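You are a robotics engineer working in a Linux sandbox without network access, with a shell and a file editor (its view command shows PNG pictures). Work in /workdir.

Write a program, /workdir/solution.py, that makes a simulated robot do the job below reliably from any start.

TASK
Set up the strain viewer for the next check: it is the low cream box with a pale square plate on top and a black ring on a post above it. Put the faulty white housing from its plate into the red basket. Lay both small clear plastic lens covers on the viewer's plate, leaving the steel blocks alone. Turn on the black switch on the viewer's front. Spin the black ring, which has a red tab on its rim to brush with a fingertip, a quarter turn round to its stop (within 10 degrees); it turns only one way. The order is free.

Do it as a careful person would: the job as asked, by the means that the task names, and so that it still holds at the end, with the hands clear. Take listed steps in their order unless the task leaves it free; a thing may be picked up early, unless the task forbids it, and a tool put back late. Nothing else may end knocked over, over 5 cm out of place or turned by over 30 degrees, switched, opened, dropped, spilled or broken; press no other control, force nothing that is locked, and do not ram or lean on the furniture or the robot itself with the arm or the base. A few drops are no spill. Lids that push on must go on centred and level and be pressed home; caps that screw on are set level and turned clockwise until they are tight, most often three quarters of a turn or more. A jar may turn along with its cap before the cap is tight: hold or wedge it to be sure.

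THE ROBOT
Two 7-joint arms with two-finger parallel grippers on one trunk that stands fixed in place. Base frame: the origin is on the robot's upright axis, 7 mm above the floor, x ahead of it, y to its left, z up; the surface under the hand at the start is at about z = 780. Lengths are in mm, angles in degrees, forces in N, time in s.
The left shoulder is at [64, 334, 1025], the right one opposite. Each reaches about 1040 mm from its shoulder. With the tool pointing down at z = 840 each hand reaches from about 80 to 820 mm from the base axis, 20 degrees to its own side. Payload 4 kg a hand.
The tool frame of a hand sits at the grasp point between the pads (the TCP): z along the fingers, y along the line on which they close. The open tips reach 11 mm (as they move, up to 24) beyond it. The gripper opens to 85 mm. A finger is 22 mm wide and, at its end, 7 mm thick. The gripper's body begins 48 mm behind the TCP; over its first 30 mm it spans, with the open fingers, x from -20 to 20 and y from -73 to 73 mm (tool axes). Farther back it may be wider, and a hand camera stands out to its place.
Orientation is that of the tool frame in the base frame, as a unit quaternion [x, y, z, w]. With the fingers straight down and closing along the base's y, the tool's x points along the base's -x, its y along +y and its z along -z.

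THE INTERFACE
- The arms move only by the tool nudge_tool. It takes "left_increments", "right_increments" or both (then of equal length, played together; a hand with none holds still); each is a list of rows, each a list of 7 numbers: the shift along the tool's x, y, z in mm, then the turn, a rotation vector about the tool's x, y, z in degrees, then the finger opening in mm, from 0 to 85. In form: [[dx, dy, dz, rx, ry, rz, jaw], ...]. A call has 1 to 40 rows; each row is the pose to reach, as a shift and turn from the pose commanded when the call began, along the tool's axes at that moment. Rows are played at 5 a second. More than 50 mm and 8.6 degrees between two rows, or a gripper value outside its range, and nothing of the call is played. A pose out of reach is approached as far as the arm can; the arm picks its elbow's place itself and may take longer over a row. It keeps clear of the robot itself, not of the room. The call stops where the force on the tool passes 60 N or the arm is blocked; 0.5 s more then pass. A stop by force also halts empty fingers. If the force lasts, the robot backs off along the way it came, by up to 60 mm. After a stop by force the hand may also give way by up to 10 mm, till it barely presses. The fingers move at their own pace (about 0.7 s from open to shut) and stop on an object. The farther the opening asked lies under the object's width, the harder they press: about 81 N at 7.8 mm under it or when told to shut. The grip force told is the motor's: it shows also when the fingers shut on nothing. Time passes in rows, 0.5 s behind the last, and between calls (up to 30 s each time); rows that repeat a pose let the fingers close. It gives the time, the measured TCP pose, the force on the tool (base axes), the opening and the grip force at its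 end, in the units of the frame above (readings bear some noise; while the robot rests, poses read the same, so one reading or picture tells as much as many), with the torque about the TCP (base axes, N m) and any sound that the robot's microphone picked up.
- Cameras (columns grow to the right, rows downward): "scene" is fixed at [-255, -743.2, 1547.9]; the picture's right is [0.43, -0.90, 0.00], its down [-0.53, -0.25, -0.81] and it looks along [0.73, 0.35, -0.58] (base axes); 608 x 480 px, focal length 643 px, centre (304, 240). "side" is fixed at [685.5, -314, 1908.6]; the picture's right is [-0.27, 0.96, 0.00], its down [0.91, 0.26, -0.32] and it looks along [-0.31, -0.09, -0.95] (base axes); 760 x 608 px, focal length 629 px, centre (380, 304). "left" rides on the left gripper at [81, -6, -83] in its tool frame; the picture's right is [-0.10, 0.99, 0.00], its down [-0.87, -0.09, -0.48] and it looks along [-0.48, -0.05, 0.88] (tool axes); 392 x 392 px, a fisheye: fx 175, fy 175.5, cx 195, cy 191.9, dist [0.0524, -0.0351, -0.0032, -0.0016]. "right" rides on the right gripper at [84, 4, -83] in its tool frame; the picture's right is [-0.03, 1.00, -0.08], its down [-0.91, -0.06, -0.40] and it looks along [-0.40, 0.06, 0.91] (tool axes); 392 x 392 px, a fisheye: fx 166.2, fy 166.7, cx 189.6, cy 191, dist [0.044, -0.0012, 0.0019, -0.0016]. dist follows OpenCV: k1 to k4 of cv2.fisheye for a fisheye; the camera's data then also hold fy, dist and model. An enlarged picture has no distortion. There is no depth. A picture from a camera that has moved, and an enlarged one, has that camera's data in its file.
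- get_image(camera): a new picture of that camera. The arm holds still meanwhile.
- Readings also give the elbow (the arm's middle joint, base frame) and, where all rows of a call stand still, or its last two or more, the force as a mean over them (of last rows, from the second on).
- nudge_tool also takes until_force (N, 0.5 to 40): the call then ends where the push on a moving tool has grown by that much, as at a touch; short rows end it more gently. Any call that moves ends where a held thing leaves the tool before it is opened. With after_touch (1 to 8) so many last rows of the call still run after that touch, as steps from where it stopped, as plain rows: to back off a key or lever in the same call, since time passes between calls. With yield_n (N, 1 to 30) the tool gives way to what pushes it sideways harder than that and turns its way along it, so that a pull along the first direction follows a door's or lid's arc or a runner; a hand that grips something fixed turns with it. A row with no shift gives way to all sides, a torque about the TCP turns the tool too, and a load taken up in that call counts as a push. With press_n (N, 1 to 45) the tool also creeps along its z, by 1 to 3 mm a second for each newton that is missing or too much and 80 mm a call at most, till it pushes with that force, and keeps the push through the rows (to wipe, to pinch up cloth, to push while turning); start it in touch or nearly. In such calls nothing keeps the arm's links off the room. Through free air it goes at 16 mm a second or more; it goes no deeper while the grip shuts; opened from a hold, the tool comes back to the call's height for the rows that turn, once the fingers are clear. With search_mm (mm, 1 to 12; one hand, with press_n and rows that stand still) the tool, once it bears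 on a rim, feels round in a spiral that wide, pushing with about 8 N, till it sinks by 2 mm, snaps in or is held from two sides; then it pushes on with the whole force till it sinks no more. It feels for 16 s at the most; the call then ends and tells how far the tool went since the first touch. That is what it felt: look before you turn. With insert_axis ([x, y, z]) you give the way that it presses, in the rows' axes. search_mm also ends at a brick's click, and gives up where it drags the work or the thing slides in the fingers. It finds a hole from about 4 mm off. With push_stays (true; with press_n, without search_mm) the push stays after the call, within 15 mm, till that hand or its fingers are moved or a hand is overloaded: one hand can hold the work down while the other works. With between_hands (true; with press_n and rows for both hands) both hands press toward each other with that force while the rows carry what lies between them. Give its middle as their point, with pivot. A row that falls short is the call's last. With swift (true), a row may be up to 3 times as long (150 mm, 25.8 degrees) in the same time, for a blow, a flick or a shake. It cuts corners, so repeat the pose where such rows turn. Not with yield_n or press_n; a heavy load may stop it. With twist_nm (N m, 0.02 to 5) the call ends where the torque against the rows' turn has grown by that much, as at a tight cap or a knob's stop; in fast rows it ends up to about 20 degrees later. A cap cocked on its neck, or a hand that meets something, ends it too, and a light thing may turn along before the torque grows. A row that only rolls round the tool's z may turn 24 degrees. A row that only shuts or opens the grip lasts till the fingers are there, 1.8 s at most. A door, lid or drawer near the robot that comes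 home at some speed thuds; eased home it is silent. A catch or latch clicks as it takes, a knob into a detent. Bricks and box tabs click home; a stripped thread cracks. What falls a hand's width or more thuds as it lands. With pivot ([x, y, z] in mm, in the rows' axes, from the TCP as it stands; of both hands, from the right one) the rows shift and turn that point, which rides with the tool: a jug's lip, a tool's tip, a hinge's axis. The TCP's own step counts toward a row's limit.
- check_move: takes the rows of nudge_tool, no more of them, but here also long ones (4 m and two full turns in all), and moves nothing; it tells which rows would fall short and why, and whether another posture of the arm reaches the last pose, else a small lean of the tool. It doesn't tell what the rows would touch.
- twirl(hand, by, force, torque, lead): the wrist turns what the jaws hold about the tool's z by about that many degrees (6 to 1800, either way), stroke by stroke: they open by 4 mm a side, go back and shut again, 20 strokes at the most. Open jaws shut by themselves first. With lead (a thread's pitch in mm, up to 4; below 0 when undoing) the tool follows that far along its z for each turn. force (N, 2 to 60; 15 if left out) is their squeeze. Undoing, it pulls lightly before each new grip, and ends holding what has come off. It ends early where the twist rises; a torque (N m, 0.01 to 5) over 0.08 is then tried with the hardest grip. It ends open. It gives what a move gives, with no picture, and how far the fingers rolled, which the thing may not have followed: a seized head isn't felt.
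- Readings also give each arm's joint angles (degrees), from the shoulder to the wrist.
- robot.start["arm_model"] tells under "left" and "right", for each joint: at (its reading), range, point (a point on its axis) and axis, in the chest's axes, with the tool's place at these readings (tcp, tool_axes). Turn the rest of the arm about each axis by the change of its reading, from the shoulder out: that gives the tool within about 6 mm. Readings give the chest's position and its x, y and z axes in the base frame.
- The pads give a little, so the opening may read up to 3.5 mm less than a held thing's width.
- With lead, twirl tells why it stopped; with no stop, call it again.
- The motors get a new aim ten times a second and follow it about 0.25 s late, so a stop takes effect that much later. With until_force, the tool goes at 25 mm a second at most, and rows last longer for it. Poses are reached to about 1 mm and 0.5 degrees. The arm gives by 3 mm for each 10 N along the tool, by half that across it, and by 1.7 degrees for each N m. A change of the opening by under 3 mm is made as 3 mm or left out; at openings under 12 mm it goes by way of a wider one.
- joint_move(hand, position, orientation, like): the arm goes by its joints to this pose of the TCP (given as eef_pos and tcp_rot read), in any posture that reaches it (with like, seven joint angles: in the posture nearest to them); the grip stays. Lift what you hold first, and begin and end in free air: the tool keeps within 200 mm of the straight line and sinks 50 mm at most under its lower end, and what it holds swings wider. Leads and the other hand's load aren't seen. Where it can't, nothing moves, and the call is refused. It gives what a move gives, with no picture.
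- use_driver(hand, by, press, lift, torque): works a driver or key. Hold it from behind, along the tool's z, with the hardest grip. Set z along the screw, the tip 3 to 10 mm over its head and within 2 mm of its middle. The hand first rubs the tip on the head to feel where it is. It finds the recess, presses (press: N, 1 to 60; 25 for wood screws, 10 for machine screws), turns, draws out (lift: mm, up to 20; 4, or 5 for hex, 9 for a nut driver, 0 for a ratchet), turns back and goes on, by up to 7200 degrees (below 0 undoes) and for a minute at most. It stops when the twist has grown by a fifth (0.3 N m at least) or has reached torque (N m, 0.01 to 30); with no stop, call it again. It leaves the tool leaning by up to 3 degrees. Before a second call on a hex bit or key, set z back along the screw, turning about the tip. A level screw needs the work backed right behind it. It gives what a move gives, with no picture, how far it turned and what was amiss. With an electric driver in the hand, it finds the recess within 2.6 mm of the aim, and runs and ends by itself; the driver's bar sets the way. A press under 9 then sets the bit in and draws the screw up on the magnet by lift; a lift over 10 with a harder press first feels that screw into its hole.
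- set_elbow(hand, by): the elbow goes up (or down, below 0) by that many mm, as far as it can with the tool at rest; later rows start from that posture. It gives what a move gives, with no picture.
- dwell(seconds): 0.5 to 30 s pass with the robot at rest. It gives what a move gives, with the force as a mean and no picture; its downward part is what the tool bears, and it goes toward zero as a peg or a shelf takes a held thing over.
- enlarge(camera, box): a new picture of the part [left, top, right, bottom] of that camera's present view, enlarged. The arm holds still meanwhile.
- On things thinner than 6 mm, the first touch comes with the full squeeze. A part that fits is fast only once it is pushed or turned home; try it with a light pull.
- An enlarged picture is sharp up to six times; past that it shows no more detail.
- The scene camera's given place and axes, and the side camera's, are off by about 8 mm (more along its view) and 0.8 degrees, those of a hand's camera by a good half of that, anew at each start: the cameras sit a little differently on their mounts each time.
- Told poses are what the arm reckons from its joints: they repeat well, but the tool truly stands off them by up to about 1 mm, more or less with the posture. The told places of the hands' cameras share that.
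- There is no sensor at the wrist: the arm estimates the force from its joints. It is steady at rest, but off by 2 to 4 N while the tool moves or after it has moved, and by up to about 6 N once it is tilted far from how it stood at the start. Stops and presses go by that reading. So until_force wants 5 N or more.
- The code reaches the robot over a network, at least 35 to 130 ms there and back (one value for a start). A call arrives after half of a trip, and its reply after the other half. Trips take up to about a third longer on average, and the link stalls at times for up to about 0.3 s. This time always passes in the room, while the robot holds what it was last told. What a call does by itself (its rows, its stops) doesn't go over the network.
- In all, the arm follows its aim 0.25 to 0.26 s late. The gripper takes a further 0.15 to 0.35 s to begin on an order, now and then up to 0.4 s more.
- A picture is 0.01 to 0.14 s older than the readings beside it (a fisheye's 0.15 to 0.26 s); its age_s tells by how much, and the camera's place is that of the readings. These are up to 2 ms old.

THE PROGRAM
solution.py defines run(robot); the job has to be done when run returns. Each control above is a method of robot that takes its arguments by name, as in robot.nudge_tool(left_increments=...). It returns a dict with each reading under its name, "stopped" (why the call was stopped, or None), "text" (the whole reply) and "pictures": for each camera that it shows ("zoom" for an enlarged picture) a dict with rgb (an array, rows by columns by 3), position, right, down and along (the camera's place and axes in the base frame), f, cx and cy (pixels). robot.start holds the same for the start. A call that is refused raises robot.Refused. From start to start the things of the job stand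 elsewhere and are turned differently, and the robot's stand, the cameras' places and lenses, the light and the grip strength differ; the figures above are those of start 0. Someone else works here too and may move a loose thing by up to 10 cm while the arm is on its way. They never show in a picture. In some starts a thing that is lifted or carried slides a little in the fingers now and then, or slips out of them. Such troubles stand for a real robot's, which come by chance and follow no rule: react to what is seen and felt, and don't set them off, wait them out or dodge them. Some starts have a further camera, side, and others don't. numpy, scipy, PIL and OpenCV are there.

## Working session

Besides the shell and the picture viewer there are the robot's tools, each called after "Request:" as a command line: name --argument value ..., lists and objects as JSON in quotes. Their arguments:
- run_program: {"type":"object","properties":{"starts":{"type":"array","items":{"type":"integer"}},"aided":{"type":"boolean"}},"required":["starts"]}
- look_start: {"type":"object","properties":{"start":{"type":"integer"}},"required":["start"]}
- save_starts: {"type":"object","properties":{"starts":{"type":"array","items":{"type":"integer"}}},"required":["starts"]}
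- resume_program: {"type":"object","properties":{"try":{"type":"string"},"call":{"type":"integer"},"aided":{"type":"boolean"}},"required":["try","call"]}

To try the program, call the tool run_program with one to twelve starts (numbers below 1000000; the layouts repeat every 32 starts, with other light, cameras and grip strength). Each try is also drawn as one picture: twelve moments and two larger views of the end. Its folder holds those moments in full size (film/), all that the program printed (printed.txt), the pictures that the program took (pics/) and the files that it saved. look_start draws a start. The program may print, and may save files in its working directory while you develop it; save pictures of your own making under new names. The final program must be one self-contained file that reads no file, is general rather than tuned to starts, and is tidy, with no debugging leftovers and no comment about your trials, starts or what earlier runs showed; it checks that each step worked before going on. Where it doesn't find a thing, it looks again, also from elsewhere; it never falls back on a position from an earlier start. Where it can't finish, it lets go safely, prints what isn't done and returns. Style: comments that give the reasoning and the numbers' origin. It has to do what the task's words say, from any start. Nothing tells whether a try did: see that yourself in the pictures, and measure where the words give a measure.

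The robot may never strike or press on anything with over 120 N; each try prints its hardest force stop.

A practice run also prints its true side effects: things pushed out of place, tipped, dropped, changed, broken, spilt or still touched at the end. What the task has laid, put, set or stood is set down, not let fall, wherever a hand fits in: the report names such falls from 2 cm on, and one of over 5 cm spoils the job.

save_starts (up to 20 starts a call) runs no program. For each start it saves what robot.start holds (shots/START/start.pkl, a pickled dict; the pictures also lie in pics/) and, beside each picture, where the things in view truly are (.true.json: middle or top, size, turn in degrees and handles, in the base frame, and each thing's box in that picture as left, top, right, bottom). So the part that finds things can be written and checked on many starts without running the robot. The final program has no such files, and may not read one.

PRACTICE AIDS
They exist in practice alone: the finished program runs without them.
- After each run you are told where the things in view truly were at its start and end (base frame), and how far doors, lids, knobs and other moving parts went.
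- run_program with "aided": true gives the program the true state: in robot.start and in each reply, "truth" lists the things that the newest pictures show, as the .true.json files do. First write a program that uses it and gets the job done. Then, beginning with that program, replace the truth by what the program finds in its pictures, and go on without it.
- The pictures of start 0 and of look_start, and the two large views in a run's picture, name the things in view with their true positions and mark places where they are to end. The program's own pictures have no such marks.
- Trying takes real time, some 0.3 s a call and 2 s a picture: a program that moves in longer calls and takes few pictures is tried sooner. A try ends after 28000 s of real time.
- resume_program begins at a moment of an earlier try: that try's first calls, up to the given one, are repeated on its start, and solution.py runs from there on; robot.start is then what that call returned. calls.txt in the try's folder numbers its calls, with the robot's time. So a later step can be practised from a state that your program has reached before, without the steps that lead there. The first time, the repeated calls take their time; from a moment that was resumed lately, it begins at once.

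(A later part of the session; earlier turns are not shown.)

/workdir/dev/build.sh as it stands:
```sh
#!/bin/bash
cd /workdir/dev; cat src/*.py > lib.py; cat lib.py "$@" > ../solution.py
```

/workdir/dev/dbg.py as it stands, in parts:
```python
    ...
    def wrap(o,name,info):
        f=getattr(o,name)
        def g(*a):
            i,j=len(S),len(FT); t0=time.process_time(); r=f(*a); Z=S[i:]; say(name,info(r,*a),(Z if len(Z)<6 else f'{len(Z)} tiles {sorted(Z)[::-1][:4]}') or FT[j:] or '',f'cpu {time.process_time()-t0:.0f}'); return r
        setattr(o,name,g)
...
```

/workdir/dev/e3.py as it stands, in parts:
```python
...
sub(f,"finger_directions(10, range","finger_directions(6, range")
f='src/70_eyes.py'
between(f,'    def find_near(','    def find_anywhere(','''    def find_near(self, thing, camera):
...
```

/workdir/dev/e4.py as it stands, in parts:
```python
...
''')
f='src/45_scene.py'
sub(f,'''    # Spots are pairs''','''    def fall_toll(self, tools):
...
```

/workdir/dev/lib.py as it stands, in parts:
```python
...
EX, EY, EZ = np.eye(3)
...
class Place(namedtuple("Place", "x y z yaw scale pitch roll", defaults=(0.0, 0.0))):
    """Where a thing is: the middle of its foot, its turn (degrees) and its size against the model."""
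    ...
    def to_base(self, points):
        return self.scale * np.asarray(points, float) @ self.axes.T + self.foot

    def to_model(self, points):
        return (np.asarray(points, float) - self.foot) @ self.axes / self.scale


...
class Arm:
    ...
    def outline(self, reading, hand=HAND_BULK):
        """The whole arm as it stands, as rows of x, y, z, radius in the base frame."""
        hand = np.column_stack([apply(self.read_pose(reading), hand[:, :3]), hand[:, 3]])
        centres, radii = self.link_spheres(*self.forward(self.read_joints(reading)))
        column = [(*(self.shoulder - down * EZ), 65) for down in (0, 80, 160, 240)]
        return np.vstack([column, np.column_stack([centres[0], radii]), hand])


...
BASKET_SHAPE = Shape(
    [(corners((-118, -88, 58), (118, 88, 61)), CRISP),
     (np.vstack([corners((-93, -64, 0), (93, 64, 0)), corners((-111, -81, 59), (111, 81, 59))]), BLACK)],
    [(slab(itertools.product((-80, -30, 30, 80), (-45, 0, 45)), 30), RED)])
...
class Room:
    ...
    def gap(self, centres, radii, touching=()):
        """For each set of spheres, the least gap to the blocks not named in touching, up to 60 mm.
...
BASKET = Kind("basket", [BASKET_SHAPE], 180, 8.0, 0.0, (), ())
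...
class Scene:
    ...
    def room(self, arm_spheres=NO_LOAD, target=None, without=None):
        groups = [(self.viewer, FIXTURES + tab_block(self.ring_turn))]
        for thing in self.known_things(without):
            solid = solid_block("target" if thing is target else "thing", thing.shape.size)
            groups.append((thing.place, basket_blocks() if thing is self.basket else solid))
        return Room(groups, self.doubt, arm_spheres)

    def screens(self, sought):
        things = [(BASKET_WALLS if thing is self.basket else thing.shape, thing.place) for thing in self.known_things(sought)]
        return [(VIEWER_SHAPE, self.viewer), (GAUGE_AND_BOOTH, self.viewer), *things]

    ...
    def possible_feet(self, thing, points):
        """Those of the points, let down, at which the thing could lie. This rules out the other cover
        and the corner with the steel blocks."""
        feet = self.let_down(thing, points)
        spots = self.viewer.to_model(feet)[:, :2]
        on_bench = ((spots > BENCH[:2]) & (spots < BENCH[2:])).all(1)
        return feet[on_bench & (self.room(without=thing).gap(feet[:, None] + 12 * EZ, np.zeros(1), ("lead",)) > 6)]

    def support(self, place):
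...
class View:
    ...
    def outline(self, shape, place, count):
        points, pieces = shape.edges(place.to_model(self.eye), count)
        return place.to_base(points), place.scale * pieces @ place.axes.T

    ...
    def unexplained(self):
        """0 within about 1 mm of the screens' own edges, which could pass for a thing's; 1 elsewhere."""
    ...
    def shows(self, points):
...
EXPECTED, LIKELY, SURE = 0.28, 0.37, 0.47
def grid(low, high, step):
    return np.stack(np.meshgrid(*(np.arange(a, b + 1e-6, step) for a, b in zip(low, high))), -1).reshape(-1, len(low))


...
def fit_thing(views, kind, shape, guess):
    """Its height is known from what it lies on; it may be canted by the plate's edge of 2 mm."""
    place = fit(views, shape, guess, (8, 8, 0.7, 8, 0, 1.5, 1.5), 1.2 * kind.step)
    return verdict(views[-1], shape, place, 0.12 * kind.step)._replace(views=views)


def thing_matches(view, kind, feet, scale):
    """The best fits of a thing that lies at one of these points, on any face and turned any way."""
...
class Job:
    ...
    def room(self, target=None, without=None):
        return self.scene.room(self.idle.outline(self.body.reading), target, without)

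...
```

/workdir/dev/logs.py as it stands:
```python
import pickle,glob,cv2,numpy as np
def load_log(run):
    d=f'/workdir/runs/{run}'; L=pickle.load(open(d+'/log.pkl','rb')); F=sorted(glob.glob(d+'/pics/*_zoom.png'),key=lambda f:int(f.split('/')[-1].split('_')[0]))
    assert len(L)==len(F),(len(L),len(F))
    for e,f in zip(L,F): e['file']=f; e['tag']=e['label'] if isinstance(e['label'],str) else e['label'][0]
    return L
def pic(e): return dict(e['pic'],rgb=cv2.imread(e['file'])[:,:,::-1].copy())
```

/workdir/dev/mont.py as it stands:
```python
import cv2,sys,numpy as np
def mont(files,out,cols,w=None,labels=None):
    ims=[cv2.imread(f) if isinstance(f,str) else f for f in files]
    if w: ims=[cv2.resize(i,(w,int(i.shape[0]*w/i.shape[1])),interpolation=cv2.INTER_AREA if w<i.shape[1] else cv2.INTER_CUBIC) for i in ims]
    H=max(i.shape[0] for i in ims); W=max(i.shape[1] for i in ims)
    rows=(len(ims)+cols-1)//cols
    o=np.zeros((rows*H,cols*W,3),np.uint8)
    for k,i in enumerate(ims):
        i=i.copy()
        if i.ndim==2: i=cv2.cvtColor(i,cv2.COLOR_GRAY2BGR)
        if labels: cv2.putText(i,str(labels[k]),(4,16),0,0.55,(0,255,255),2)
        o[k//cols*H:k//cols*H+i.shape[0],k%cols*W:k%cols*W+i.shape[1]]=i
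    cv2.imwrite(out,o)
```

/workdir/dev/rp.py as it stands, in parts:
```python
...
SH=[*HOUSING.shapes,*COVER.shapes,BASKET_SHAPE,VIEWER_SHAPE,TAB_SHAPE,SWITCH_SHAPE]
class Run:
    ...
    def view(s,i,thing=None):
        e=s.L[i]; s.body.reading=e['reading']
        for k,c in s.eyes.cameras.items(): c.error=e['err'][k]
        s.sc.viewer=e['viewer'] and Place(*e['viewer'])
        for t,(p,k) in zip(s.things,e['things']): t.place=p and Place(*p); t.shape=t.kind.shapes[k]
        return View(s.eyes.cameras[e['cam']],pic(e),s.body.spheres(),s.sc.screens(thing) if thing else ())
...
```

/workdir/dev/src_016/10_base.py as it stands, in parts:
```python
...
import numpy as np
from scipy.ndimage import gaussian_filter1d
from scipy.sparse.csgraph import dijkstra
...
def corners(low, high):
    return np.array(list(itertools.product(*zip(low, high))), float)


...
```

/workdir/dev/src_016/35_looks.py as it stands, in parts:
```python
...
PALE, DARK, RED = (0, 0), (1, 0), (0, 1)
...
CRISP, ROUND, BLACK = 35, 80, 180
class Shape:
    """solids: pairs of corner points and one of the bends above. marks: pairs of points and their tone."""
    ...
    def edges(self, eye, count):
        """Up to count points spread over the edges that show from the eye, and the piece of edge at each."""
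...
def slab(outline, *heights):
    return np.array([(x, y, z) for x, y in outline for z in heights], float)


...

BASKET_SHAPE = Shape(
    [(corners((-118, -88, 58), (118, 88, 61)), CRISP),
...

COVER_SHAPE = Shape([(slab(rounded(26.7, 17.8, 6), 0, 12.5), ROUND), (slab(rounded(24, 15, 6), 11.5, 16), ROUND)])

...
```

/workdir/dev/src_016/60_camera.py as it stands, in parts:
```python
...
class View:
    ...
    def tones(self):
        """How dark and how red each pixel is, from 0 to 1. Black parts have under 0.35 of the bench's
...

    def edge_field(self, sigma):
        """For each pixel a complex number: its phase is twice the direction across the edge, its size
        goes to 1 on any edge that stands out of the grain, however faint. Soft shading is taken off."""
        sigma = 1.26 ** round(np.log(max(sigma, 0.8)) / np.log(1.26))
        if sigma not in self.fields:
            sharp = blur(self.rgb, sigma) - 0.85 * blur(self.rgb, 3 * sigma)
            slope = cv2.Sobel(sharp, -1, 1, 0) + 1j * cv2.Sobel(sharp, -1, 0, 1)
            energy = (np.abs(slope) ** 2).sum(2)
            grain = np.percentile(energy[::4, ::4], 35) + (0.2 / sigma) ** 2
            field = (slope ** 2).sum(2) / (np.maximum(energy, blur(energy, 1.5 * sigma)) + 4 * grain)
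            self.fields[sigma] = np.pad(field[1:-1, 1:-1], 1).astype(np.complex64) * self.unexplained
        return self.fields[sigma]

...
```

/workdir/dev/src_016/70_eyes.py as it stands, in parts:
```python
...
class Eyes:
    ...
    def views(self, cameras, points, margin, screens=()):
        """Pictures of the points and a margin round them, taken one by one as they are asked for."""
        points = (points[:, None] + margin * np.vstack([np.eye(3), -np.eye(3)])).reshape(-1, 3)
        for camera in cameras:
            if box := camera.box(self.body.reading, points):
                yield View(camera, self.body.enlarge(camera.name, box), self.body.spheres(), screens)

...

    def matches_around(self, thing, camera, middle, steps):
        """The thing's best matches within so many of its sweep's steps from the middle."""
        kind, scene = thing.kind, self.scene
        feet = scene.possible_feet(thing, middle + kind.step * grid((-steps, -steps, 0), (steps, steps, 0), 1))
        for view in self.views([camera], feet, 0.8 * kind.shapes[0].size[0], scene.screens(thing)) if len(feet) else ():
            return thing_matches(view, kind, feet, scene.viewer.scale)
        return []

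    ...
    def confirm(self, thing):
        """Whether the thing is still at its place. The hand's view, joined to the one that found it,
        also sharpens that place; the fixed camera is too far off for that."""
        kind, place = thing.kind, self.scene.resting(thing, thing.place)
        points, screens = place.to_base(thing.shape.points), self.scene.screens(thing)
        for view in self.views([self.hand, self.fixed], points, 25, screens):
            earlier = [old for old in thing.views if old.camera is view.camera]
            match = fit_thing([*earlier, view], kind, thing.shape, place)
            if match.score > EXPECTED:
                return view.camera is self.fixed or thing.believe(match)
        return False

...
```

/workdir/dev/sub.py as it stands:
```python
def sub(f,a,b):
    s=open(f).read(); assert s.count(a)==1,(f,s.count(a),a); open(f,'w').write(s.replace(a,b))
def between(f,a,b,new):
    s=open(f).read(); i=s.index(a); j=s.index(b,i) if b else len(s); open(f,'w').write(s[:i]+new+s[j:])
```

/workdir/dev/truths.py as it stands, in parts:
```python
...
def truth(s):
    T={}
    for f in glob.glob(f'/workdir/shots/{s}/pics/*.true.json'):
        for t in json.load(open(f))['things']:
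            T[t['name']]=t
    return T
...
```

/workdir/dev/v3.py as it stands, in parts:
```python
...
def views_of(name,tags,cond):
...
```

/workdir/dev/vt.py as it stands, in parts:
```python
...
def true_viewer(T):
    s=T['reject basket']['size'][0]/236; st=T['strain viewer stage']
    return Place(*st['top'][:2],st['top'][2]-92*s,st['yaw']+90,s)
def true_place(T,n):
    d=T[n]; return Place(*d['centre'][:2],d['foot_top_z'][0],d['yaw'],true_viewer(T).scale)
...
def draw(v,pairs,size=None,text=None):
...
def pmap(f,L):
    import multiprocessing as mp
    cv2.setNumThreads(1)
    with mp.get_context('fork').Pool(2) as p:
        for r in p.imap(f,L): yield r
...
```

```bash
cd /workdir; ls; ls runs | tail -30; cat runs/017_start46/trace.txt | head -30; cat dev/vt.py
```

```text
dev
pics
runs
shots
solution.py
start0
013_start7
013_start8
013_start9
014_start40
014_start41
014_start42
014_start57
015_start64
015_start65
015_start66
015_start67
015_start68
015_start69
015_start70
015_start71
015_start75
015_start76
015_start77
015_start79
016_start103
016_start67
016_start71
017_start46
017_start48
017_start49
017_start50
017_start51
017_start52
017_start53
017_start54
0 #1 find_viewer True ERR [-5.4  9.1  3.3] 0.1 0.002 [0.59] cpu 4
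12 #3 measure_viewer True right [ 520.3 -703.2  753.2  354.6] 0.917 ERR [-3.7 -0.2 -3.5] -0.4 -0.007 cam [0.  0.  0.  0.2 0.2 0.1] [0.68] cpu 1
23 #5 measure_viewer True right [ 524.4 -703.4  755.4  354.7] 0.913 ERR [ 0.4 -0.4 -1.6] -0.3 -0.011 cam [ 0.8  3.2  2.6  0.2  0.2 -0. ] [0.74] cpu 0
35 #7 measure_viewer True right [ 523.4 -703.8  759.   354.7] 0.907 ERR [-0.6 -0.8  1.5] -0.3 -0.017 cam [-1.2  3.3  3.6  0.2  0.3 -0. ] [0.67] cpu 0
35 #9 measure_viewer True scene [ 523.4 -703.9  757.2  354.7] 0.918 ERR [-0.6 -0.9  0.6] -0.3 -0.006 cam [ 7.3 -6.2  9.8 -0.7 -0.1  0.5] [0.63] cpu 1
35 #11 find_near True bask at [-126.4  225.8   -0.2] yaw 109 sh 0 ERR [  7.  -25.8   1. ] 0.2 tilt 0 [0.55] cpu 0
35 #11 find_anywhere True bask at [-126.4  225.8   -0.2] yaw 109 sh 0 ERR [  7.  -25.8   1. ] 0.2 tilt 0 [0.92, 0.55] cpu 0
35 #13 find_near True hous at [  8.1 -40.3  91.9] yaw 104 sh 0 ERR [-0.6  2.6  0.5] -0.3 tilt 0 [0.7] cpu 0
35 #13 find_anywhere True hous at [  8.1 -40.3  91.9] yaw 104 sh 0 ERR [-0.6  2.6  0.5] -0.3 tilt 0 [0.63, 0.7] cpu 2
35 #17 find_near True lens at [  36.1 -182.4    0. ] yaw 127 sh 0 ERR [-1.   0.4  1.2] 0.1 tilt 0 [0.49] cpu 0
35 #17 find_anywhere True lens at [  36.1 -182.4    0. ] yaw 127 sh 0 ERR [-1.   0.4  1.2] 0.1 tilt 0 [0.15, 0.15, 0.51, 0.49] cpu 2
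35 #23 find_near True lens at [220.3  39.1   0.1] yaw 165 sh 0 ERR [-1.9 -0.7  1.2] -0.1 tilt 0 [0.75] cpu 0
35 #23 find_anywhere True lens at [220.3  39.1   0.1] yaw 165 sh 0 ERR [-1.9 -0.7  1.2] -0.1 tilt 0 6 tiles [0.75, 0.74, 0.12, 0.08] cpu 4
35 #24 confirm True bask at [-126.4  225.8   -0.4] yaw 109 sh 0 ERR [  7.  -25.8   0.8] 0.2 tilt 0 [0.56] cpu 0
35 #25 confirm True hous at [  8.6 -42.9  91.9] yaw 104 sh 0 ERR [-0.4  0.2  0.5] -0.2 tilt 0 [0.84] cpu 0
50 #27 measure_viewer True right [ 523.4 -703.9  756.6  354.7] 0.921 ERR [-0.6 -0.9  0.3] -0.3 -0.002 cam [-0.8  5.3 -2.9  0.2  0.2 -0. ] [0.67] cpu 0
50 #28 find_near True hous at [  8.8 -43.   91.9] yaw 104 sh 0 ERR [-0.1 -0.1  0.2] -0.0 tilt 0 [0.8] cpu 1
50 #28 plan_transfer None  cpu 1
50 #28 plan_transfer None  cpu 1
50 #28 plan_push [  0.8 -11.4  91.9]  cpu 2
58 #28 set_jaw 0.0 0.0  cpu 0
73 #29 confirm True hous at [  8.9 -43.4  91.4] yaw 104 sh 0 ERR [-0.1 -0.4 -0.2] -0.1 tilt 0 [0.65] cpu 0
78 #29 stroke 0.3  cpu 0
83 #29 set_jaw 85.0 85.3  cpu 0
97 #31 measure_viewer True right [ 523.5 -704.   756.6  354.7] 0.921 ERR [-0.5 -1.   0.3] -0.3 -0.002 cam [-0.7  5.2 -2.8  0.2  0.2 -0.1] [0.74] cpu 0
97 #32 find_near True hous at [  2.7 -13.   92.1] yaw 104 sh 0 ERR [-0.1 -0.2  0.4] 0.1 tilt 0 [0.75] cpu 0
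97 #32 plan_transfer 9.7 tilt 50 w 44  cpu 2
102 #32 set_jaw 59.2 59.1  cpu 0
114 #33 confirm True hous at [  2.9 -13.9  91.8] yaw 104 sh 0 ERR [-0.  -1.   0.1] 0.2 tilt 0 [0.65] cpu 0
118 #33 stroke 0.7  cpu 0
"""vision test helpers"""
import sys,time,json,glob,os,pickle
from truths import truth,start
from logs import load_log,pic
from mont import mont
exec(open('lib.py').read())
RUNS=['007_start%d'%i for i in range(1,7)]+['013_start%d'%i for i in (7,25,27,22,33,37,8,9,15,21,29,32)]
def true_viewer(T):
    s=T['reject basket']['size'][0]/236; st=T['strain viewer stage']
    return Place(*st['top'][:2],st['top'][2]-92*s,st['yaw']+90,s)
def true_place(T,n):
    d=T[n]; return Place(*d['centre'][:2],d['foot_top_z'][0],d['yaw'],true_viewer(T).scale)
class R0:
    def __init__(s,n): s.start=start(n)
def rig(n):
    body=Body(R0(n)); arms={a.hand:a for a in body.arms}
    return body,{k:Camera(k,p,arms.get(k)) for k,p in body.reading['pictures'].items()}
def robot_spheres(body,reading):
    return np.vstack([a.outline(reading,np.vstack([finger_spheres(w:=min(reading[a.hand+'_width'],85)),body_spheres(w,a.camera)])) for a in body.arms])
def draw(v,pairs,size=None,text=None):
    im=np.ascontiguousarray(v.rgb[:,:,::-1].astype(np.uint8)); k=size/im.shape[1] if size else 1
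    im=cv2.resize(im,None,fx=k,fy=k,interpolation=cv2.INTER_AREA if k<1 else cv2.INTER_CUBIC)
    for (sh,p),c in zip(pairs,[(0,255,0),(255,0,255),(255,128,0),(0,0,255)]*9):
        P,_=v.outline(sh,p,int(80+sh.size.max()*1.5)); ok=v.shows(P)
        for u,o in zip((v.pixels(P)+.5)*k,ok):
            if abs(u).max()<5000: cv2.circle(im,(int(u[0]),int(u[1])),1 if o else 0,c,-1)
    if text: cv2.putText(im,text,(3,14),0,.5,(0,0,255),2)
    return im
def wrap(a,p=360): return (a+p/2)%p-p/2
def pmap(f,L):
    import multiprocessing as mp
    cv2.setNumThreads(1)
    with mp.get_context('fork').Pool(2) as p:
        for r in p.imap(f,L): yield r
np.set_printoptions(precision=2,suppress=True,linewidth=200)
```

```bash
cd /workdir/dev; export OMP_NUM_THREADS=1 OPENBLAS_NUM_THREADS=1; ./build.sh dbg.py; grep -h "bask" ../runs/017_start*/trace.txt | cut -c1-150 | head -60; python3 rp.py 017_start46:10,11,24
```

```text
35 #11 find_near True bask at [-126.4  225.8   -0.2] yaw 109 sh 0 ERR [  7.  -25.8   1. ] 0.2 tilt 0 [0.55] cpu 0
35 #11 find_anywhere True bask at [-126.4  225.8   -0.2] yaw 109 sh 0 ERR [  7.  -25.8   1. ] 0.2 tilt 0 [0.92, 0.55] cpu 0
35 #24 confirm True bask at [-126.4  225.8   -0.4] yaw 109 sh 0 ERR [  7.  -25.8   0.8] 0.2 tilt 0 [0.56] cpu 0
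172 #38 confirm True bask at [-125.6  224.5    0.6] yaw 109 sh 0 ERR [  7.  -21.8   0.8] -0.8 tilt 0 [0.23, 0.29] cpu 0
437 #82 confirm False bask at [-125.8  224.3    0.6] yaw 109 sh 0 ERR [  7.  -21.8   0.8] -0.8 tilt 0 [0.22, 0.19] cpu 0
437 #86 find_near False bask at [-134.   246.1   -0.1] yaw 112 sh 0 ERR [ 1.3 -1.1  0.2] 2.1 tilt 0 [0.26, 0.25] cpu 0
437 #86 find_anywhere True bask at [-134.   246.1   -0.1] yaw 112 sh 0 ERR [ 1.3 -1.1  0.2] 2.1 tilt 0 [0.38, 0.51, 0.26, 0.25] cpu 1
29 #11 find_near True bask at [-65.  281.2  -0.1] yaw 49 sh 0 ERR [ 2.9 -2.8  0.7] -0.7 tilt 0 [0.62] cpu 0
29 #11 find_anywhere True bask at [-65.  281.2  -0.1] yaw 49 sh 0 ERR [ 2.9 -2.8  0.7] -0.7 tilt 0 [0.66, 0.62] cpu 0
29 #61 confirm True bask at [-64.4 281.9  -0.4] yaw 49 sh 0 ERR [ 3.4 -2.2  0.4] -0.7 tilt 0 [0.63] cpu 0
171 #79 confirm True bask at [-63.7 280.4  -0. ] yaw 49 sh 0 ERR [ 2.4 -1.2  0.4] -0.7 tilt 0 [0.2, 0.52] cpu 0
898 #821 confirm True bask at [-64.6 280.6  -0.6] yaw 49 sh 0 ERR [ 0.6 -0.9 -0.4] -0.6 tilt 0 [0.5] cpu 0
96 #23 find_near True bask at [  6.5 329.2  -0.8] yaw 71 sh 0 ERR [-0.4 -1.6 -0.4] 0.4 tilt 0 [0.8] cpu 0
96 #23 find_anywhere True bask at [  6.5 329.2  -0.8] yaw 71 sh 0 ERR [-0.4 -1.6 -0.4] 0.4 tilt 0 [0.71, 0.8] cpu 0
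96 #41 confirm True bask at [  6.5 329.9  -1. ] yaw 71 sh 0 ERR [-0.4 -1.  -0.6] 0.4 tilt 0 [0.78] cpu 0
1047 #890 confirm False bask at [  5.8 328.4  -0.3] yaw 71 sh 0 ERR [ -3.4 -13.   -0.6] -4.6 tilt 0 [0.12, 0.25] cpu 0
1047 #901 find_near True bask at [  8.8 342.6   0.1] yaw 75 sh 0 ERR [-1.2  0.3 -0.3] -0.9 tilt 0 [0.55] cpu 0
1047 #901 find_anywhere True bask at [  8.8 342.6   0.1] yaw 75 sh 0 ERR [-1.2  0.3 -0.3] -0.9 tilt 0 [0.43, 0.55] cpu 2
1273 #962 confirm True bask at [ 10.1 342.8  -1.1] yaw 75 sh 0 ERR [-0.1  0.5 -1.4] -0.4 tilt 0 [0.64] cpu 0
70 #27 find_near True bask at [-19.9 380.2  -0.1] yaw 3 sh 0 ERR [-9.2 -2.6 -0.1] 0.5 tilt 0 [0.67] cpu 0
70 #27 find_anywhere True bask at [-19.9 380.2  -0.1] yaw 3 sh 0 ERR [-9.2 -2.6 -0.1] 0.5 tilt 0 [0.09, 0.84, 0.67] cpu 1
70 #45 confirm True bask at [-15.4 376.4   0.4] yaw 3 sh 0 ERR [-4.8 -6.1  0.4] 0.7 tilt 0 [0.75] cpu 0
166 #55 confirm True bask at [-16.  376.2   0.3] yaw 3 sh 0 ERR [-4.8 -6.1  0.4] 0.7 tilt 0 [0.14, 0.61] cpu 0
508 #117 confirm True bask at [-17.5 376.3   0. ] yaw 4 sh 0 ERR [-4.8 -6.1  0.4] 0.7 tilt 0 [-0.0, 0.59] cpu 0
36 #11 find_near True bask at [-156.3  233.5   -0. ] yaw 86 sh 0 ERR [ 1.1 -3.5  1.1] -1.0 tilt 0 [0.68] cpu 0
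36 #11 find_anywhere True bask at [-156.3  233.5   -0. ] yaw 86 sh 0 ERR [ 1.1 -3.5  1.1] -1.0 tilt 0 [0.73, 0.68] cpu 0
36 #55 confirm True bask at [-155.2  235.9   -0.9] yaw 87 sh 0 ERR [ 1.8 -1.2  0.3] -0.8 tilt 0 [0.73] cpu 0
1773 #1610 confirm True bask at [-155.5  235.9   -0.7] yaw 87 sh 0 ERR [ 0.2 -0.4 -0.5] -0.4 tilt 0 [0.51] cpu 0
34 #11 find_near True bask at [-27.2 264.2   0.1] yaw 173 sh 0 ERR [ 1.   2.9 -2.6] 3.4 tilt 0 [0.63] cpu 0
34 #11 find_anywhere True bask at [-27.2 264.2   0.1] yaw 173 sh 0 ERR [ 1.   2.9 -2.6] 3.4 tilt 0 [0.7, 0.63] cpu 0
34 #72 confirm True bask at [-27.8 264.    0.2] yaw 173 sh 0 ERR [ 0.4  2.7 -2.6] 4.0 tilt 0 [0.64] cpu 0
157 #82 confirm True bask at [-27.1 264.4  -0.5] yaw 170 sh 0 ERR [ 1.2  0.7 -1.6] 0.3 tilt 0 [0.59] cpu 0
382 #152 confirm True bask at [-27.2 264.8  -0.7] yaw 170 sh 0 ERR [ 0.3  0.6 -0.7] 0.3 tilt 0 [0.63] cpu 0
35 #11 find_near True bask at [-88.4 255.5  -0.9] yaw 168 sh 0 ERR [-1.2  0.6 -1.9] -0.6 tilt 0 [0.78] cpu 0
35 #11 find_anywhere True bask at [-88.4 255.5  -0.9] yaw 168 sh 0 ERR [-1.2  0.6 -1.9] -0.6 tilt 0 [0.68, 0.78] cpu 0
35 #28 confirm True bask at [-88.3 256.6  -1.2] yaw 168 sh 0 ERR [-1.1  1.8 -2.2] -0.5 tilt 0 [0.83] cpu 0
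1013 #771 confirm True bask at [-88.7 257.4  -1.7] yaw 168 sh 0 ERR [-0.1  2.8 -2.2] 0.5 tilt 0 [0.09, 0.7] cpu 0
34 #24 find_near True bask at [-10.6 314.8  -0. ] yaw 358 sh 0 ERR [-2.2  1.  -0.9] 0.2 tilt 0 [0.63] cpu 0
34 #24 find_anywhere True bask at [-10.6 314.8  -0. ] yaw 358 sh 0 ERR [-2.2  1.  -0.9] 0.2 tilt 0 [0.15, 0.21, 0.44, 0.76, 0.63] cpu 2
34 #43 confirm True bask at [-10.9 314.1   0.2] yaw 358 sh 0 ERR [-2.5  0.3 -0.6] 0.1 tilt 0 [0.62] cpu 0
129 #60 confirm True bask at [-11.3 315.4  -0.5] yaw 358 sh 0 ERR [-2.5 -0.7 -0.6] 0.1 tilt 0 [0.0, 0.57] cpu 0
476 #104 confirm True bask at [-11.2 315.3  -0.5] yaw 358 sh 0 ERR [-1.5 -4.7 -0.6] -1.9 tilt 0 [0.14, 0.77] cpu 0
```

View /workdir/dev/m1.png

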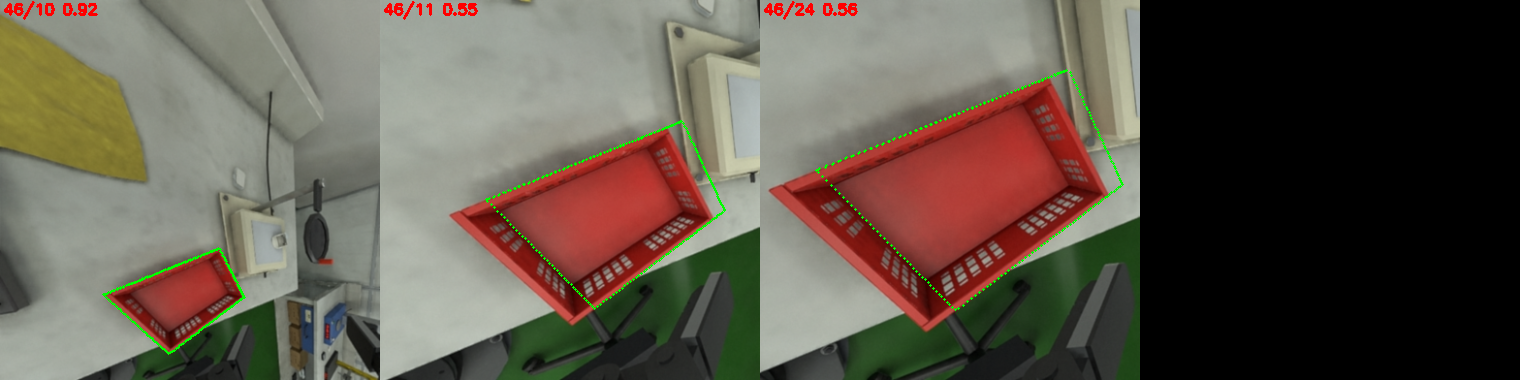

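```bash
cd /workdir/dev; export OMP_NUM_THREADS=1 OPENBLAS_NUM_THREADS=1; cat truths.py; cat > bb.py <<'EOF'
from rp import *
def one(run):
    try: r=Run(run)
    except Exception as e: return []
    n=int(run.split('start')[1]); T=truth(n%32); tv=true_viewer(T); tb=true_place(T,'reject basket'); out=[]
    idx=[i for i,e in enumerate(r.L) if e.get('best') and SH[e['best'][1]] is BASKET_SHAPE and e['best'][0]>.2][:5]
    for i in idx:
        v=r.view(i,r.sc.basket); sc=r.sc
        if 'reject basket' in r.L[i]['T'] and 0: tp=true_place(r.L[i]['T'],'reject basket')
        else: tp=Place(*sc.viewer.to_base(tv.to_model(tb.foot)),tb.yaw-tv.yaw+sc.viewer.yaw,sc.viewer.scale)
        sh=v.shows(v.outline(BASKET_SHAPE,tp,200)[0]).mean()
        rg=np.random.default_rng(i); res=[]
        m0=fit_thing([v],BASKET,BASKET_SHAPE,tp)
        for k in range(2):
            feet=sc.possible_feet(sc.basket,tp.foot+[*rg.uniform(-20,20,2),0]+BASKET.step*grid((-7,-7,0),(7,7,0),1))
            t0=time.process_time(); M=thing_matches(v,BASKET,feet,sc.viewer.scale)
            if M: m=M[0]; res.append((m.score,np.linalg.norm(m.place.foot-tp.foot),abs(wrap(m.place.yaw-tp.yaw,180))))
            else: res.append((0,0,0))
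        out.append((run,i,v.camera.name,sh,m0.score,np.linalg.norm(m0.place.foot-tp.foot),res))
    return out
R=[d.split('/')[-1] for d in sorted(glob.glob('/workdir/runs/01[567]_*'))]
A=[x for o in pmap(one,R) for x in o]
bad=0; miss=0; E=[]
for run,i,c,sh,s0,e0,res in A:
    b=any(s>LIKELY and (e>6 or y>2) for s,e,y in res); m=sh>.5 and any(s<LIKELY for s,e,y in res); bad+=b; miss+=m
    E+=[(s,e,y) for s,e,y in res if s>LIKELY]
    if b or m: print(run,i,c,f'{sh:.2f} {s0:.2f} {e0:.1f}',np.array(res).ravel())
print(len(A),'bad',bad,'miss',miss,np.percentile(E,[10,50,90,100],axis=0))
EOF
time python3 bb.py
```

```text
import json,glob,pickle,os
import numpy as np
def truth(s):
    T={}
    for f in glob.glob(f'/workdir/shots/{s}/pics/*.true.json'):
        for t in json.load(open(f))['things']:
            T[t['name']]=t
    return T
def start(s): return pickle.load(open(f'/workdir/shots/{s}/start.pkl','rb'))
if __name__=='__main__':
  I=lambda v: ','.join(str(int(round(x))) for x in np.atleast_1d(v))
  names=set()
  for s in range(40):
    T=truth(s); d=start(s); P=d['pictures']; names|=set(T)
    st=T['strain viewer stage']; o=np.array(st['top']); sw=T['strain viewer switch']; rg=T['strain viewer filter ring']; h=T['faulty housing']
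    a=np.radians(st['yaw']+90); R=np.array([[np.cos(a),np.sin(a),0],[-np.sin(a),np.cos(a),0],[0,0,1]])
    L=lambda p:I(R@(np.array(p)-o))
    print(s,'S' if 'side' in P else '-', 'st',I(o),I(st['size'][0]),I(st['yaw']+90),'|sw',L(sw['pivot']),L(sw['handles'][0]),sw['now'],I(sw['shut_open']),'|rg',L(rg['pivot']),L(rg['handles'][0]),rg['now'],I(rg['axis'][2]),I(rg['shut_open']),'|h',L(h['centre']),I(h['size']),I(h['yaw']-st['yaw']-90))
  print(names)
  for s in range(40):
    T=truth(s); d=start(s); P=d['pictures']
    print(s,'L',I(d['left_eef_pos']),'R',I(d['right_eef_pos']),'cam',I(P['scene']['position']),*[f"|{n[:4]} {I(T[n]['centre'])} {I(T[n]['size'])} {I(T[n]['yaw'])} {T[n]['tilt']}" if n in T else '|none' for n in ('reject basket','sample lens cover','dull lens cover')])
015_start64 15 scene 0.95 0.81 0.7 [0.46 7.27 0.46 0.46 7.21 0.42]
015_start64 33 right 0.74 0.88 1.0 [ 0.17 38.3   0.41  0.88  1.01  0.41]
015_start64 48 right 0.94 0.39 1.7 [0.29 4.6  3.9  0.41 1.63 0.93]
015_start65 98 right 0.92 0.35 2.2 [0.32 9.49 0.39 0.27 9.02 2.77]
015_start65 114 scene 0.88 0.50 2.3 [ 0.11 47.58 87.35  0.16 34.99  0.18]
015_start66 22 right 0.76 0.59 8.8 [0.58 8.44 0.81 0.58 8.49 0.82]
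015_start66 23 right 0.76 0.55 9.2 [0.62 8.92 0.66 0.62 8.83 0.66]
015_start66 76 right 0.76 0.66 9.2 [0.65 8.71 0.72 0.65 8.81 0.73]
015_start67 10 right 1.00 0.80 5.2 [0.73 7.2  2.84 0.76 5.03 0.6 ]
015_start67 11 right 1.00 0.70 3.4 [0.46 3.76 2.78 0.57 1.87 0.07]
015_start67 29 right 1.00 0.72 2.0 [0.37 8.47 3.78 0.48 4.31 1.82]
015_start67 154 right 0.98 0.57 1.8 [0.41 5.8  3.79 0.6  3.99 0.65]
015_start68 22 right 1.00 0.63 3.5 [0.63 5.6  3.11 0.63 5.84 3.08]
015_start68 47 right 0.62 0.41 10.0 [ 0.2  34.88 88.74  0.19 16.17 60.87]
015_start69 34 right 1.00 0.60 4.9 [0.72 3.8  0.49 0.46 8.68 1.11]
015_start70 11 right 0.87 0.64 2.9 [0.64 3.14 0.38 0.53 4.86 2.24]
015_start70 65 right 0.95 0.84 1.9 [0.3  5.76 2.68 0.29 6.39 2.65]
015_start70 143 scene 1.00 0.57 1.1 [ 0.27 35.59  3.07  0.38 32.25  0.73]
015_start71 11 scene 0.64 0.83 1.5 [ 0.12 49.59 30.69  0.52  6.82  0.12]
015_start71 19 right 1.00 0.58 3.4 [0.67 6.44 1.75 0.58 3.91 0.4 ]
015_start75 10 right 0.89 0.67 7.1 [0.67 7.71 1.92 0.67 7.69 1.88]
015_start76 74 right 0.93 0.67 1.1 [ 0.3  45.74  0.7   0.28 42.44 89.49]
015_start77 15 scene 0.79 0.76 3.9 [0.8  4.62 0.68 0.49 8.93 0.35]
015_start79 12 scene 1.00 0.77 2.6 [0.51 8.66 0.52 0.78 2.47 0.42]
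015_start79 33 right 0.54 0.89 1.4 [ 0.46 12.14  1.13  0.19 50.41  0.45]
015_start79 39 right 0.58 0.45 1.6 [ 0.25 60.8  83.    0.19 62.86  1.93]
016_start103 39 right 0.86 0.72 2.6 [ 0.67  2.62  0.96  0.53 12.    0.57]
016_start67 10 right 1.00 0.71 5.5 [0.64 7.82 2.78 0.7  5.32 0.5 ]
016_start67 11 right 1.00 0.56 1.7 [0.46 4.13 2.91 0.55 1.76 0.15]
016_start67 29 right 1.00 0.76 2.1 [0.39 7.98 3.19 0.45 4.49 1.86]
016_start67 55 right 0.99 0.57 2.8 [ 0.18 28.48  2.47  0.16 42.83 86.59]
016_start71 10 right 1.00 0.78 4.7 [0.71 6.19 0.3  0.71 6.05 0.35]
016_start71 11 scene 0.63 0.86 1.5 [ 0.13 36.16 15.45  0.61  7.04  0.13]
016_start71 14 scene 0.63 0.86 1.9 [ 0.09 56.66 67.42  0.15 39.71 57.28]
016_start71 15 scene 0.63 0.76 2.0 [ 0.76  2.13  0.3   0.06 55.89 67.75]
016_start71 29 right 1.00 0.52 3.1 [0.53 6.15 0.42 0.53 3.86 0.22]
017_start46 11 right 1.00 0.96 0.7 [0.47 2.64 2.72 0.96 0.69 0.54]
017_start46 37 right 0.83 0.62 4.2 [0.28 9.06 3.   0.62 4.23 1.26]
017_start46 38 scene 0.65 0.89 4.7 [ 0.89  4.79  1.11  0.67 11.27  1.18]
017_start48 61 right 1.00 0.63 2.7 [0.49 5.74 2.78 0.41 1.1  2.8 ]
017_start48 78 right 0.66 0.68 1.1 [0.32 7.06 0.55 0.31 8.56 1.2 ]
017_start49 890 scene 0.92 0.22 4.5 [ 0.48 12.89  1.71  0.47 14.31  1.06]
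017_start49 892 scene 0.92 0.14 3.6 [ 0.49 16.96  0.37  0.58 13.25  4.06]
017_start50 27 scene 1.00 0.70 1.0 [0.49 4.77 3.15 0.49 4.71 3.07]
017_start50 117 scene 0.79 0.55 2.5 [ 0.14 44.51 85.27  0.15 39.98 86.93]
017_start51 10 right 1.00 0.73 5.9 [0.73 5.95 0.96 0.73 6.04 0.93]
017_start51 1610 right 0.51 0.49 4.6 [ 0.19 31.3   1.43  0.26 30.34  4.69]
017_start52 11 right 0.97 0.68 2.1 [0.67 1.92 1.11 0.59 1.63 3.8 ]
017_start52 82 right 0.86 0.54 1.5 [ 0.19 50.42 11.76  0.11 46.45  5.19]
017_start52 152 right 0.79 0.31 4.9 [ 0.13 36.81  4.2   0.13 46.77 87.52]
017_start53 10 right 0.91 0.62 6.3 [0.61 6.53 5.15 0.68 6.89 4.46]
017_start54 15 scene 0.51 0.93 2.3 [0.49 7.49 3.22 0.92 2.3  0.56]
112 bad 34 miss 22 [[ 0.47  1.37  0.09]
 [ 0.65  3.31  0.48]
 [ 0.82  7.87  2.38]
 [ 0.97 32.25  5.15]]
real	0m16.652s
user	0m30.782s
sys	0m0.537s
```

```bash
cd /workdir/dev; export OMP_NUM_THREADS=1 OPENBLAS_NUM_THREADS=1; cat > e6.py <<'EOF'
from sub import *
sub('src/10_base.py','from scipy.ndimage import gaussian_filter1d','from scipy.ndimage import binary_fill_holes, gaussian_filter1d')
sub('src/60_camera.py','''    def edge_field(self, sigma):''','''    def keep_red_outlines(self):
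        """Wipe out all edges but those round red things. They get the faint contrast of a pale part."""
        red = binary_fill_holes(self.tones[..., 1] > 0.5)
        self.rgb = np.dstack([red] * 3).astype(np.float32) * 3

    def edge_field(self, sigma):''')
between('src/35_looks.py','BASKET_SHAPE = Shape(','COVER_SHAPE','''# The basket is found by its red outline alone: its lattice and rim have too many like edges.
BASKET_SHAPE = Shape(
    [(np.vstack([corners((-93, -64, 0), (93, 64, 0)), corners((-118, -88, 58), (118, 88, 61))]), BLACK)],
    [(slab(itertools.product((-100, -35, 35, 100), (-70, 0, 70)), 58), RED)])

''')
f='src/70_eyes.py'
sub(f,'''    def matches_around(self''','''    def views_of(self, thing, cameras, points, margin):
        for view in self.views(cameras, points, margin, self.scene.screens(thing)):
            if thing.kind is BASKET:
                view.keep_red_outlines()
            yield view

    def matches_around(self''')
sub(f,"self.views([camera], feet, 0.8 * kind.shapes[0].size[0], scene.screens(thing))","self.views_of(thing, [camera], feet, 0.8 * kind.shapes[0].size[0])")
sub(f,'''        points, screens = place.to_base(thing.shape.points), self.scene.screens(thing)
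        for view in self.views([self.hand, self.fixed], points, 25, screens):''','''        for view in self.views_of(thing, [self.hand, self.fixed], place.to_base(thing.shape.points), 25):''')
sub('bb.py',"sc=r.sc\n","sc=r.sc; v.keep_red_outlines()\n")
EOF
python3 e6.py; ./build.sh dbg.py; time python3 bb.py
```

```text
015_start64 48 right 0.95 0.35 1.7 [0.35 1.57 0.6  0.35 1.57 0.61]
015_start65 98 right 0.92 0.31 1.8 [0.31 1.78 0.23 0.3  1.7  0.23]
015_start65 114 scene 0.83 0.59 2.5 [ 0.23 38.26  0.18  0.2  45.82  0.04]
015_start66 22 right 0.74 0.63 6.8 [0.63 6.48 0.32 0.63 6.53 0.34]
015_start66 23 right 0.74 0.57 6.4 [0.56 5.73 0.04 0.55 6.29 0.26]
015_start66 76 right 0.74 0.56 6.7 [0.58 6.26 0.38 0.58 6.03 0.29]
015_start66 107 scene 0.60 0.82 1.7 [ 0.18 62.58  0.04  0.26 42.99 89.7 ]
015_start67 154 right 0.96 0.42 0.9 [0.44 0.75 0.87 0.51 6.65 1.21]
015_start68 47 right 0.61 0.31 2.5 [ 0.33 11.18  1.69  0.3   6.84  1.8 ]
015_start69 10 right 1.00 0.58 3.7 [0.57 2.78 0.96 0.63 8.5  0.21]
015_start70 143 scene 1.00 0.59 0.6 [ 0.18 31.58  0.48  0.18 37.8   0.47]
015_start71 19 right 1.00 0.57 1.6 [0.57 1.76 0.87 0.58 5.67 2.17]
015_start75 31 right 1.00 0.36 3.2 [0.36 3.27 0.71 0.36 3.28 0.71]
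015_start77 10 right 1.00 0.55 7.5 [0.55 8.54 0.37 0.55 8.4  0.41]
016_start103 10 right 1.00 0.51 2.7 [0.63 7.16 1.81 0.51 2.19 0.63]
016_start67 55 right 1.00 0.49 2.0 [ 0.34 10.32  3.59  0.23 66.21  1.16]
017_start49 22 right 0.94 0.76 16.0 [ 0.73 17.08  3.38  0.74 18.01  3.33]
017_start49 890 scene 0.90 0.64 12.8 [ 0.64 12.97  4.85  0.64 13.    4.85]
017_start49 892 scene 0.90 0.58 13.9 [ 0.68 15.33  5.97  0.68 15.28  5.96]
017_start50 117 scene 0.77 0.46 1.3 [ 0.17 23.14  0.15  0.13 34.84 89.51]
017_start52 10 right 0.95 0.42 1.1 [ 0.46 32.41  2.2   0.59 13.18  0.39]
017_start52 82 right 0.88 0.71 1.2 [ 0.11 27.    0.53  0.2  44.17 89.5 ]
017_start52 152 right 0.70 0.33 1.9 [ 0.33 36.18  0.72  0.17 44.02  2.53]
017_start53 10 right 0.85 0.63 2.8 [0.65 5.   3.76 0.66 6.63 2.93]
112 bad 13 miss 11 [[ 0.46  0.87  0.07]
 [ 0.64  2.58  0.48]
 [ 0.79  5.71  1.26]
 [ 0.91 32.41  5.97]]
real	0m17.114s
user	0m32.454s
sys	0m0.393s
```

```bash
cd /workdir/dev; export OMP_NUM_THREADS=1 OPENBLAS_NUM_THREADS=1; cat > bv.py <<'EOF'
from rp import *
I=[]
for a in sys.argv[1:]:
    run,i=a.split(':'); i=int(i); r=Run(run); n=int(run.split('start')[1]); T=truth(n%32); tv=true_viewer(T); tb=true_place(T,'reject basket')
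    v=r.view(i,r.sc.basket); sc=r.sc; tp=Place(*sc.viewer.to_base(tv.to_model(tb.foot)),tb.yaw-tv.yaw+sc.viewer.yaw,sc.viewer.scale)
    I.append(draw(v,[(BASKET_SHAPE,tp)],300,a[9:])); v.keep_red_outlines(); v.rgb=v.rgb/v.rgb.max()*120+60*v.unexplained[...,None]; I.append(draw(v,[(BASKET_SHAPE,tp)],300))
mont(I,'m1.png',6)
EOF
python3 bv.py 015_start64:48 015_start65:114 015_start66:107 015_start70:143 016_start67:55 017_start52:10 017_start52:82 015_start75:31 017_start49:22
```

```text
(no output)
```

View /workdir/dev/m1.png

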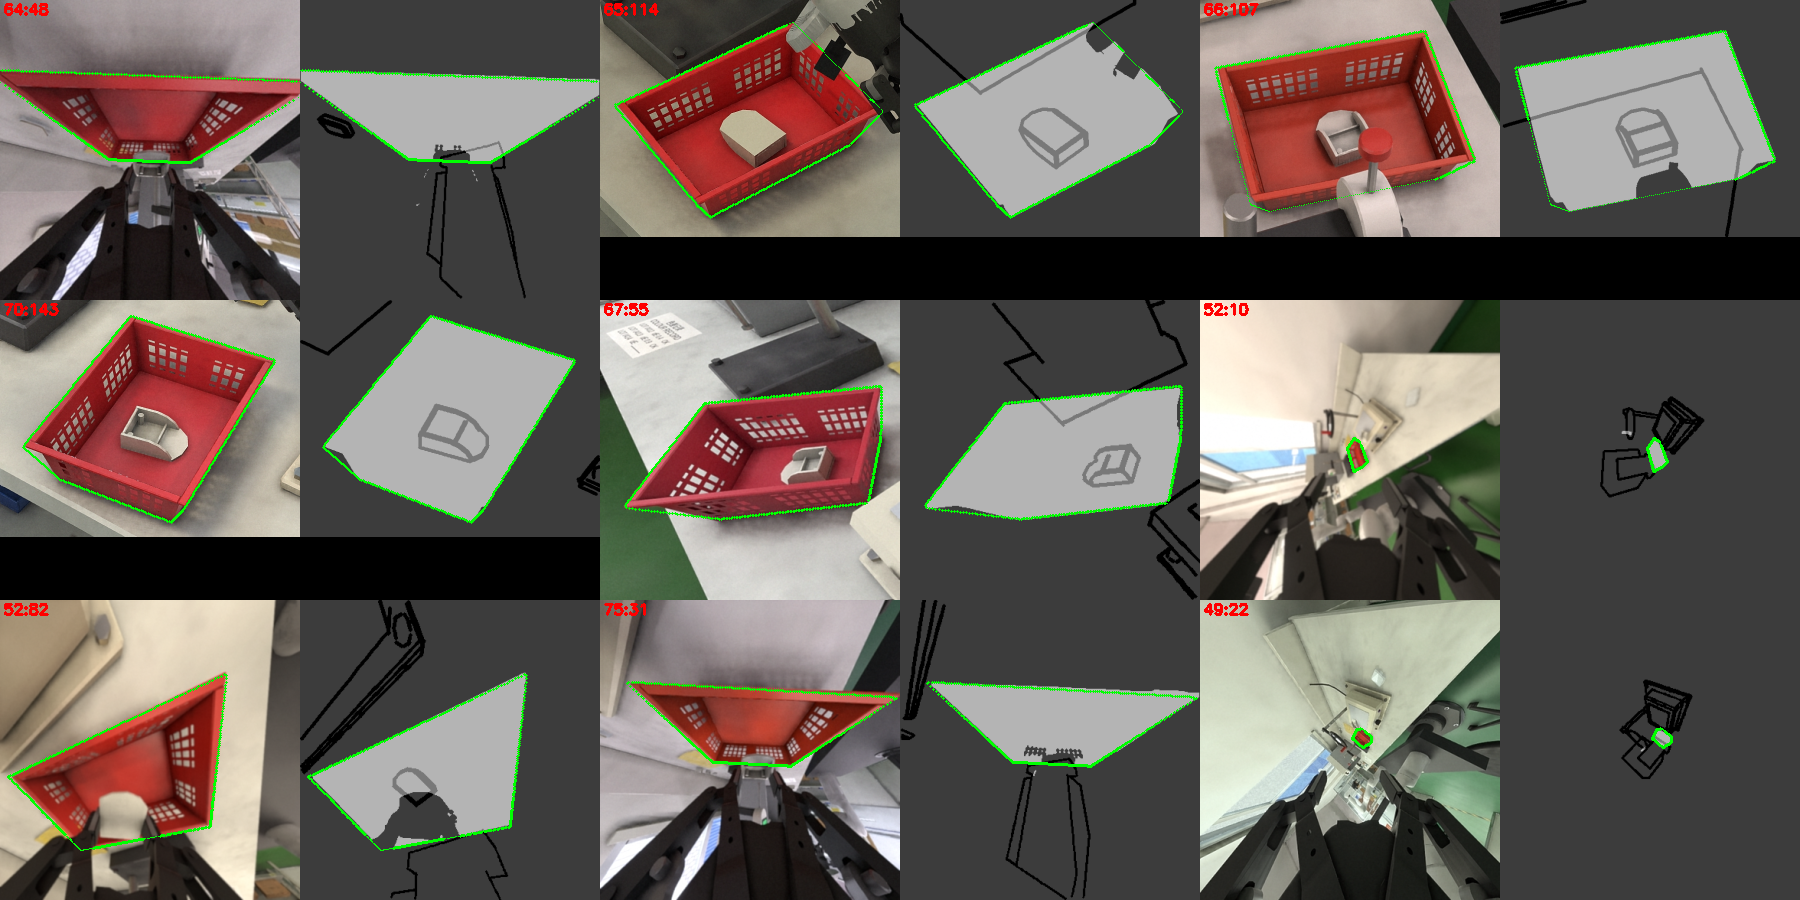

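```bash
cd /workdir/dev; export OMP_NUM_THREADS=1 OPENBLAS_NUM_THREADS=1; cat > e7.py <<'EOF'
from sub import *
sub('src/45_scene.py','''        return feet[on_bench & (self.room(without=thing).gap(feet[:, None] + 12 * EZ, np.zeros(1), ("lead",)) > 6)]
''','''        may_share = ("lead", "thing") if thing is self.basket else ("lead",)
        return feet[on_bench & (self.room(without=thing).gap(feet[:, None] + 12 * EZ, np.zeros(1), may_share) > 6)]
''')
EOF
python3 e7.py; ./build.sh dbg.py; cp lib.py lib0.py
for v in "118 88 58 61 3" "117 87 57 60 3" "116 86 57 60 3" "117 87 57 60 6" "116.5 86.5 57 60 12"; do set -- $v; sed "s/corners((-118, -88, 58), (118, 88, 61))/corners((-$1, -$2, $3), ($1, $2, $4))/; s/astype(np.float32) \* 3$/astype(np.float32) * $5/" lib0.py > lib.py; echo $v; python3 bb.py | tail -4; done
```

```text
118 88 58 61 3
112 bad 13 miss 4 [[ 0.46  0.86  0.06]
 [ 0.63  2.51  0.48]
 [ 0.79  5.44  1.27]
 [ 0.91 32.41  5.97]]
117 87 57 60 3
112 bad 15 miss 5 [[ 0.45  1.12  0.08]
 [ 0.62  2.7   0.43]
 [ 0.76  6.29  1.08]
 [ 0.88 17.96  5.73]]
116 86 57 60 3
112 bad 15 miss 6 [[ 0.47  1.28  0.14]
 [ 0.59  3.1   0.59]
 [ 0.74  6.25  1.45]
 [ 0.81 17.18  6.09]]
117 87 57 60 6
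112 bad 15 miss 5 [[ 0.46  1.12  0.08]
 [ 0.62  2.64  0.43]
 [ 0.76  6.29  1.08]
 [ 0.89 17.96  5.73]]
116.5 86.5 57 60 12
112 bad 16 miss 6 [[ 0.47  1.19  0.1 ]
 [ 0.6   2.92  0.44]
 [ 0.73  6.09  1.27]
 [ 0.87 19.32  5.76]]
```

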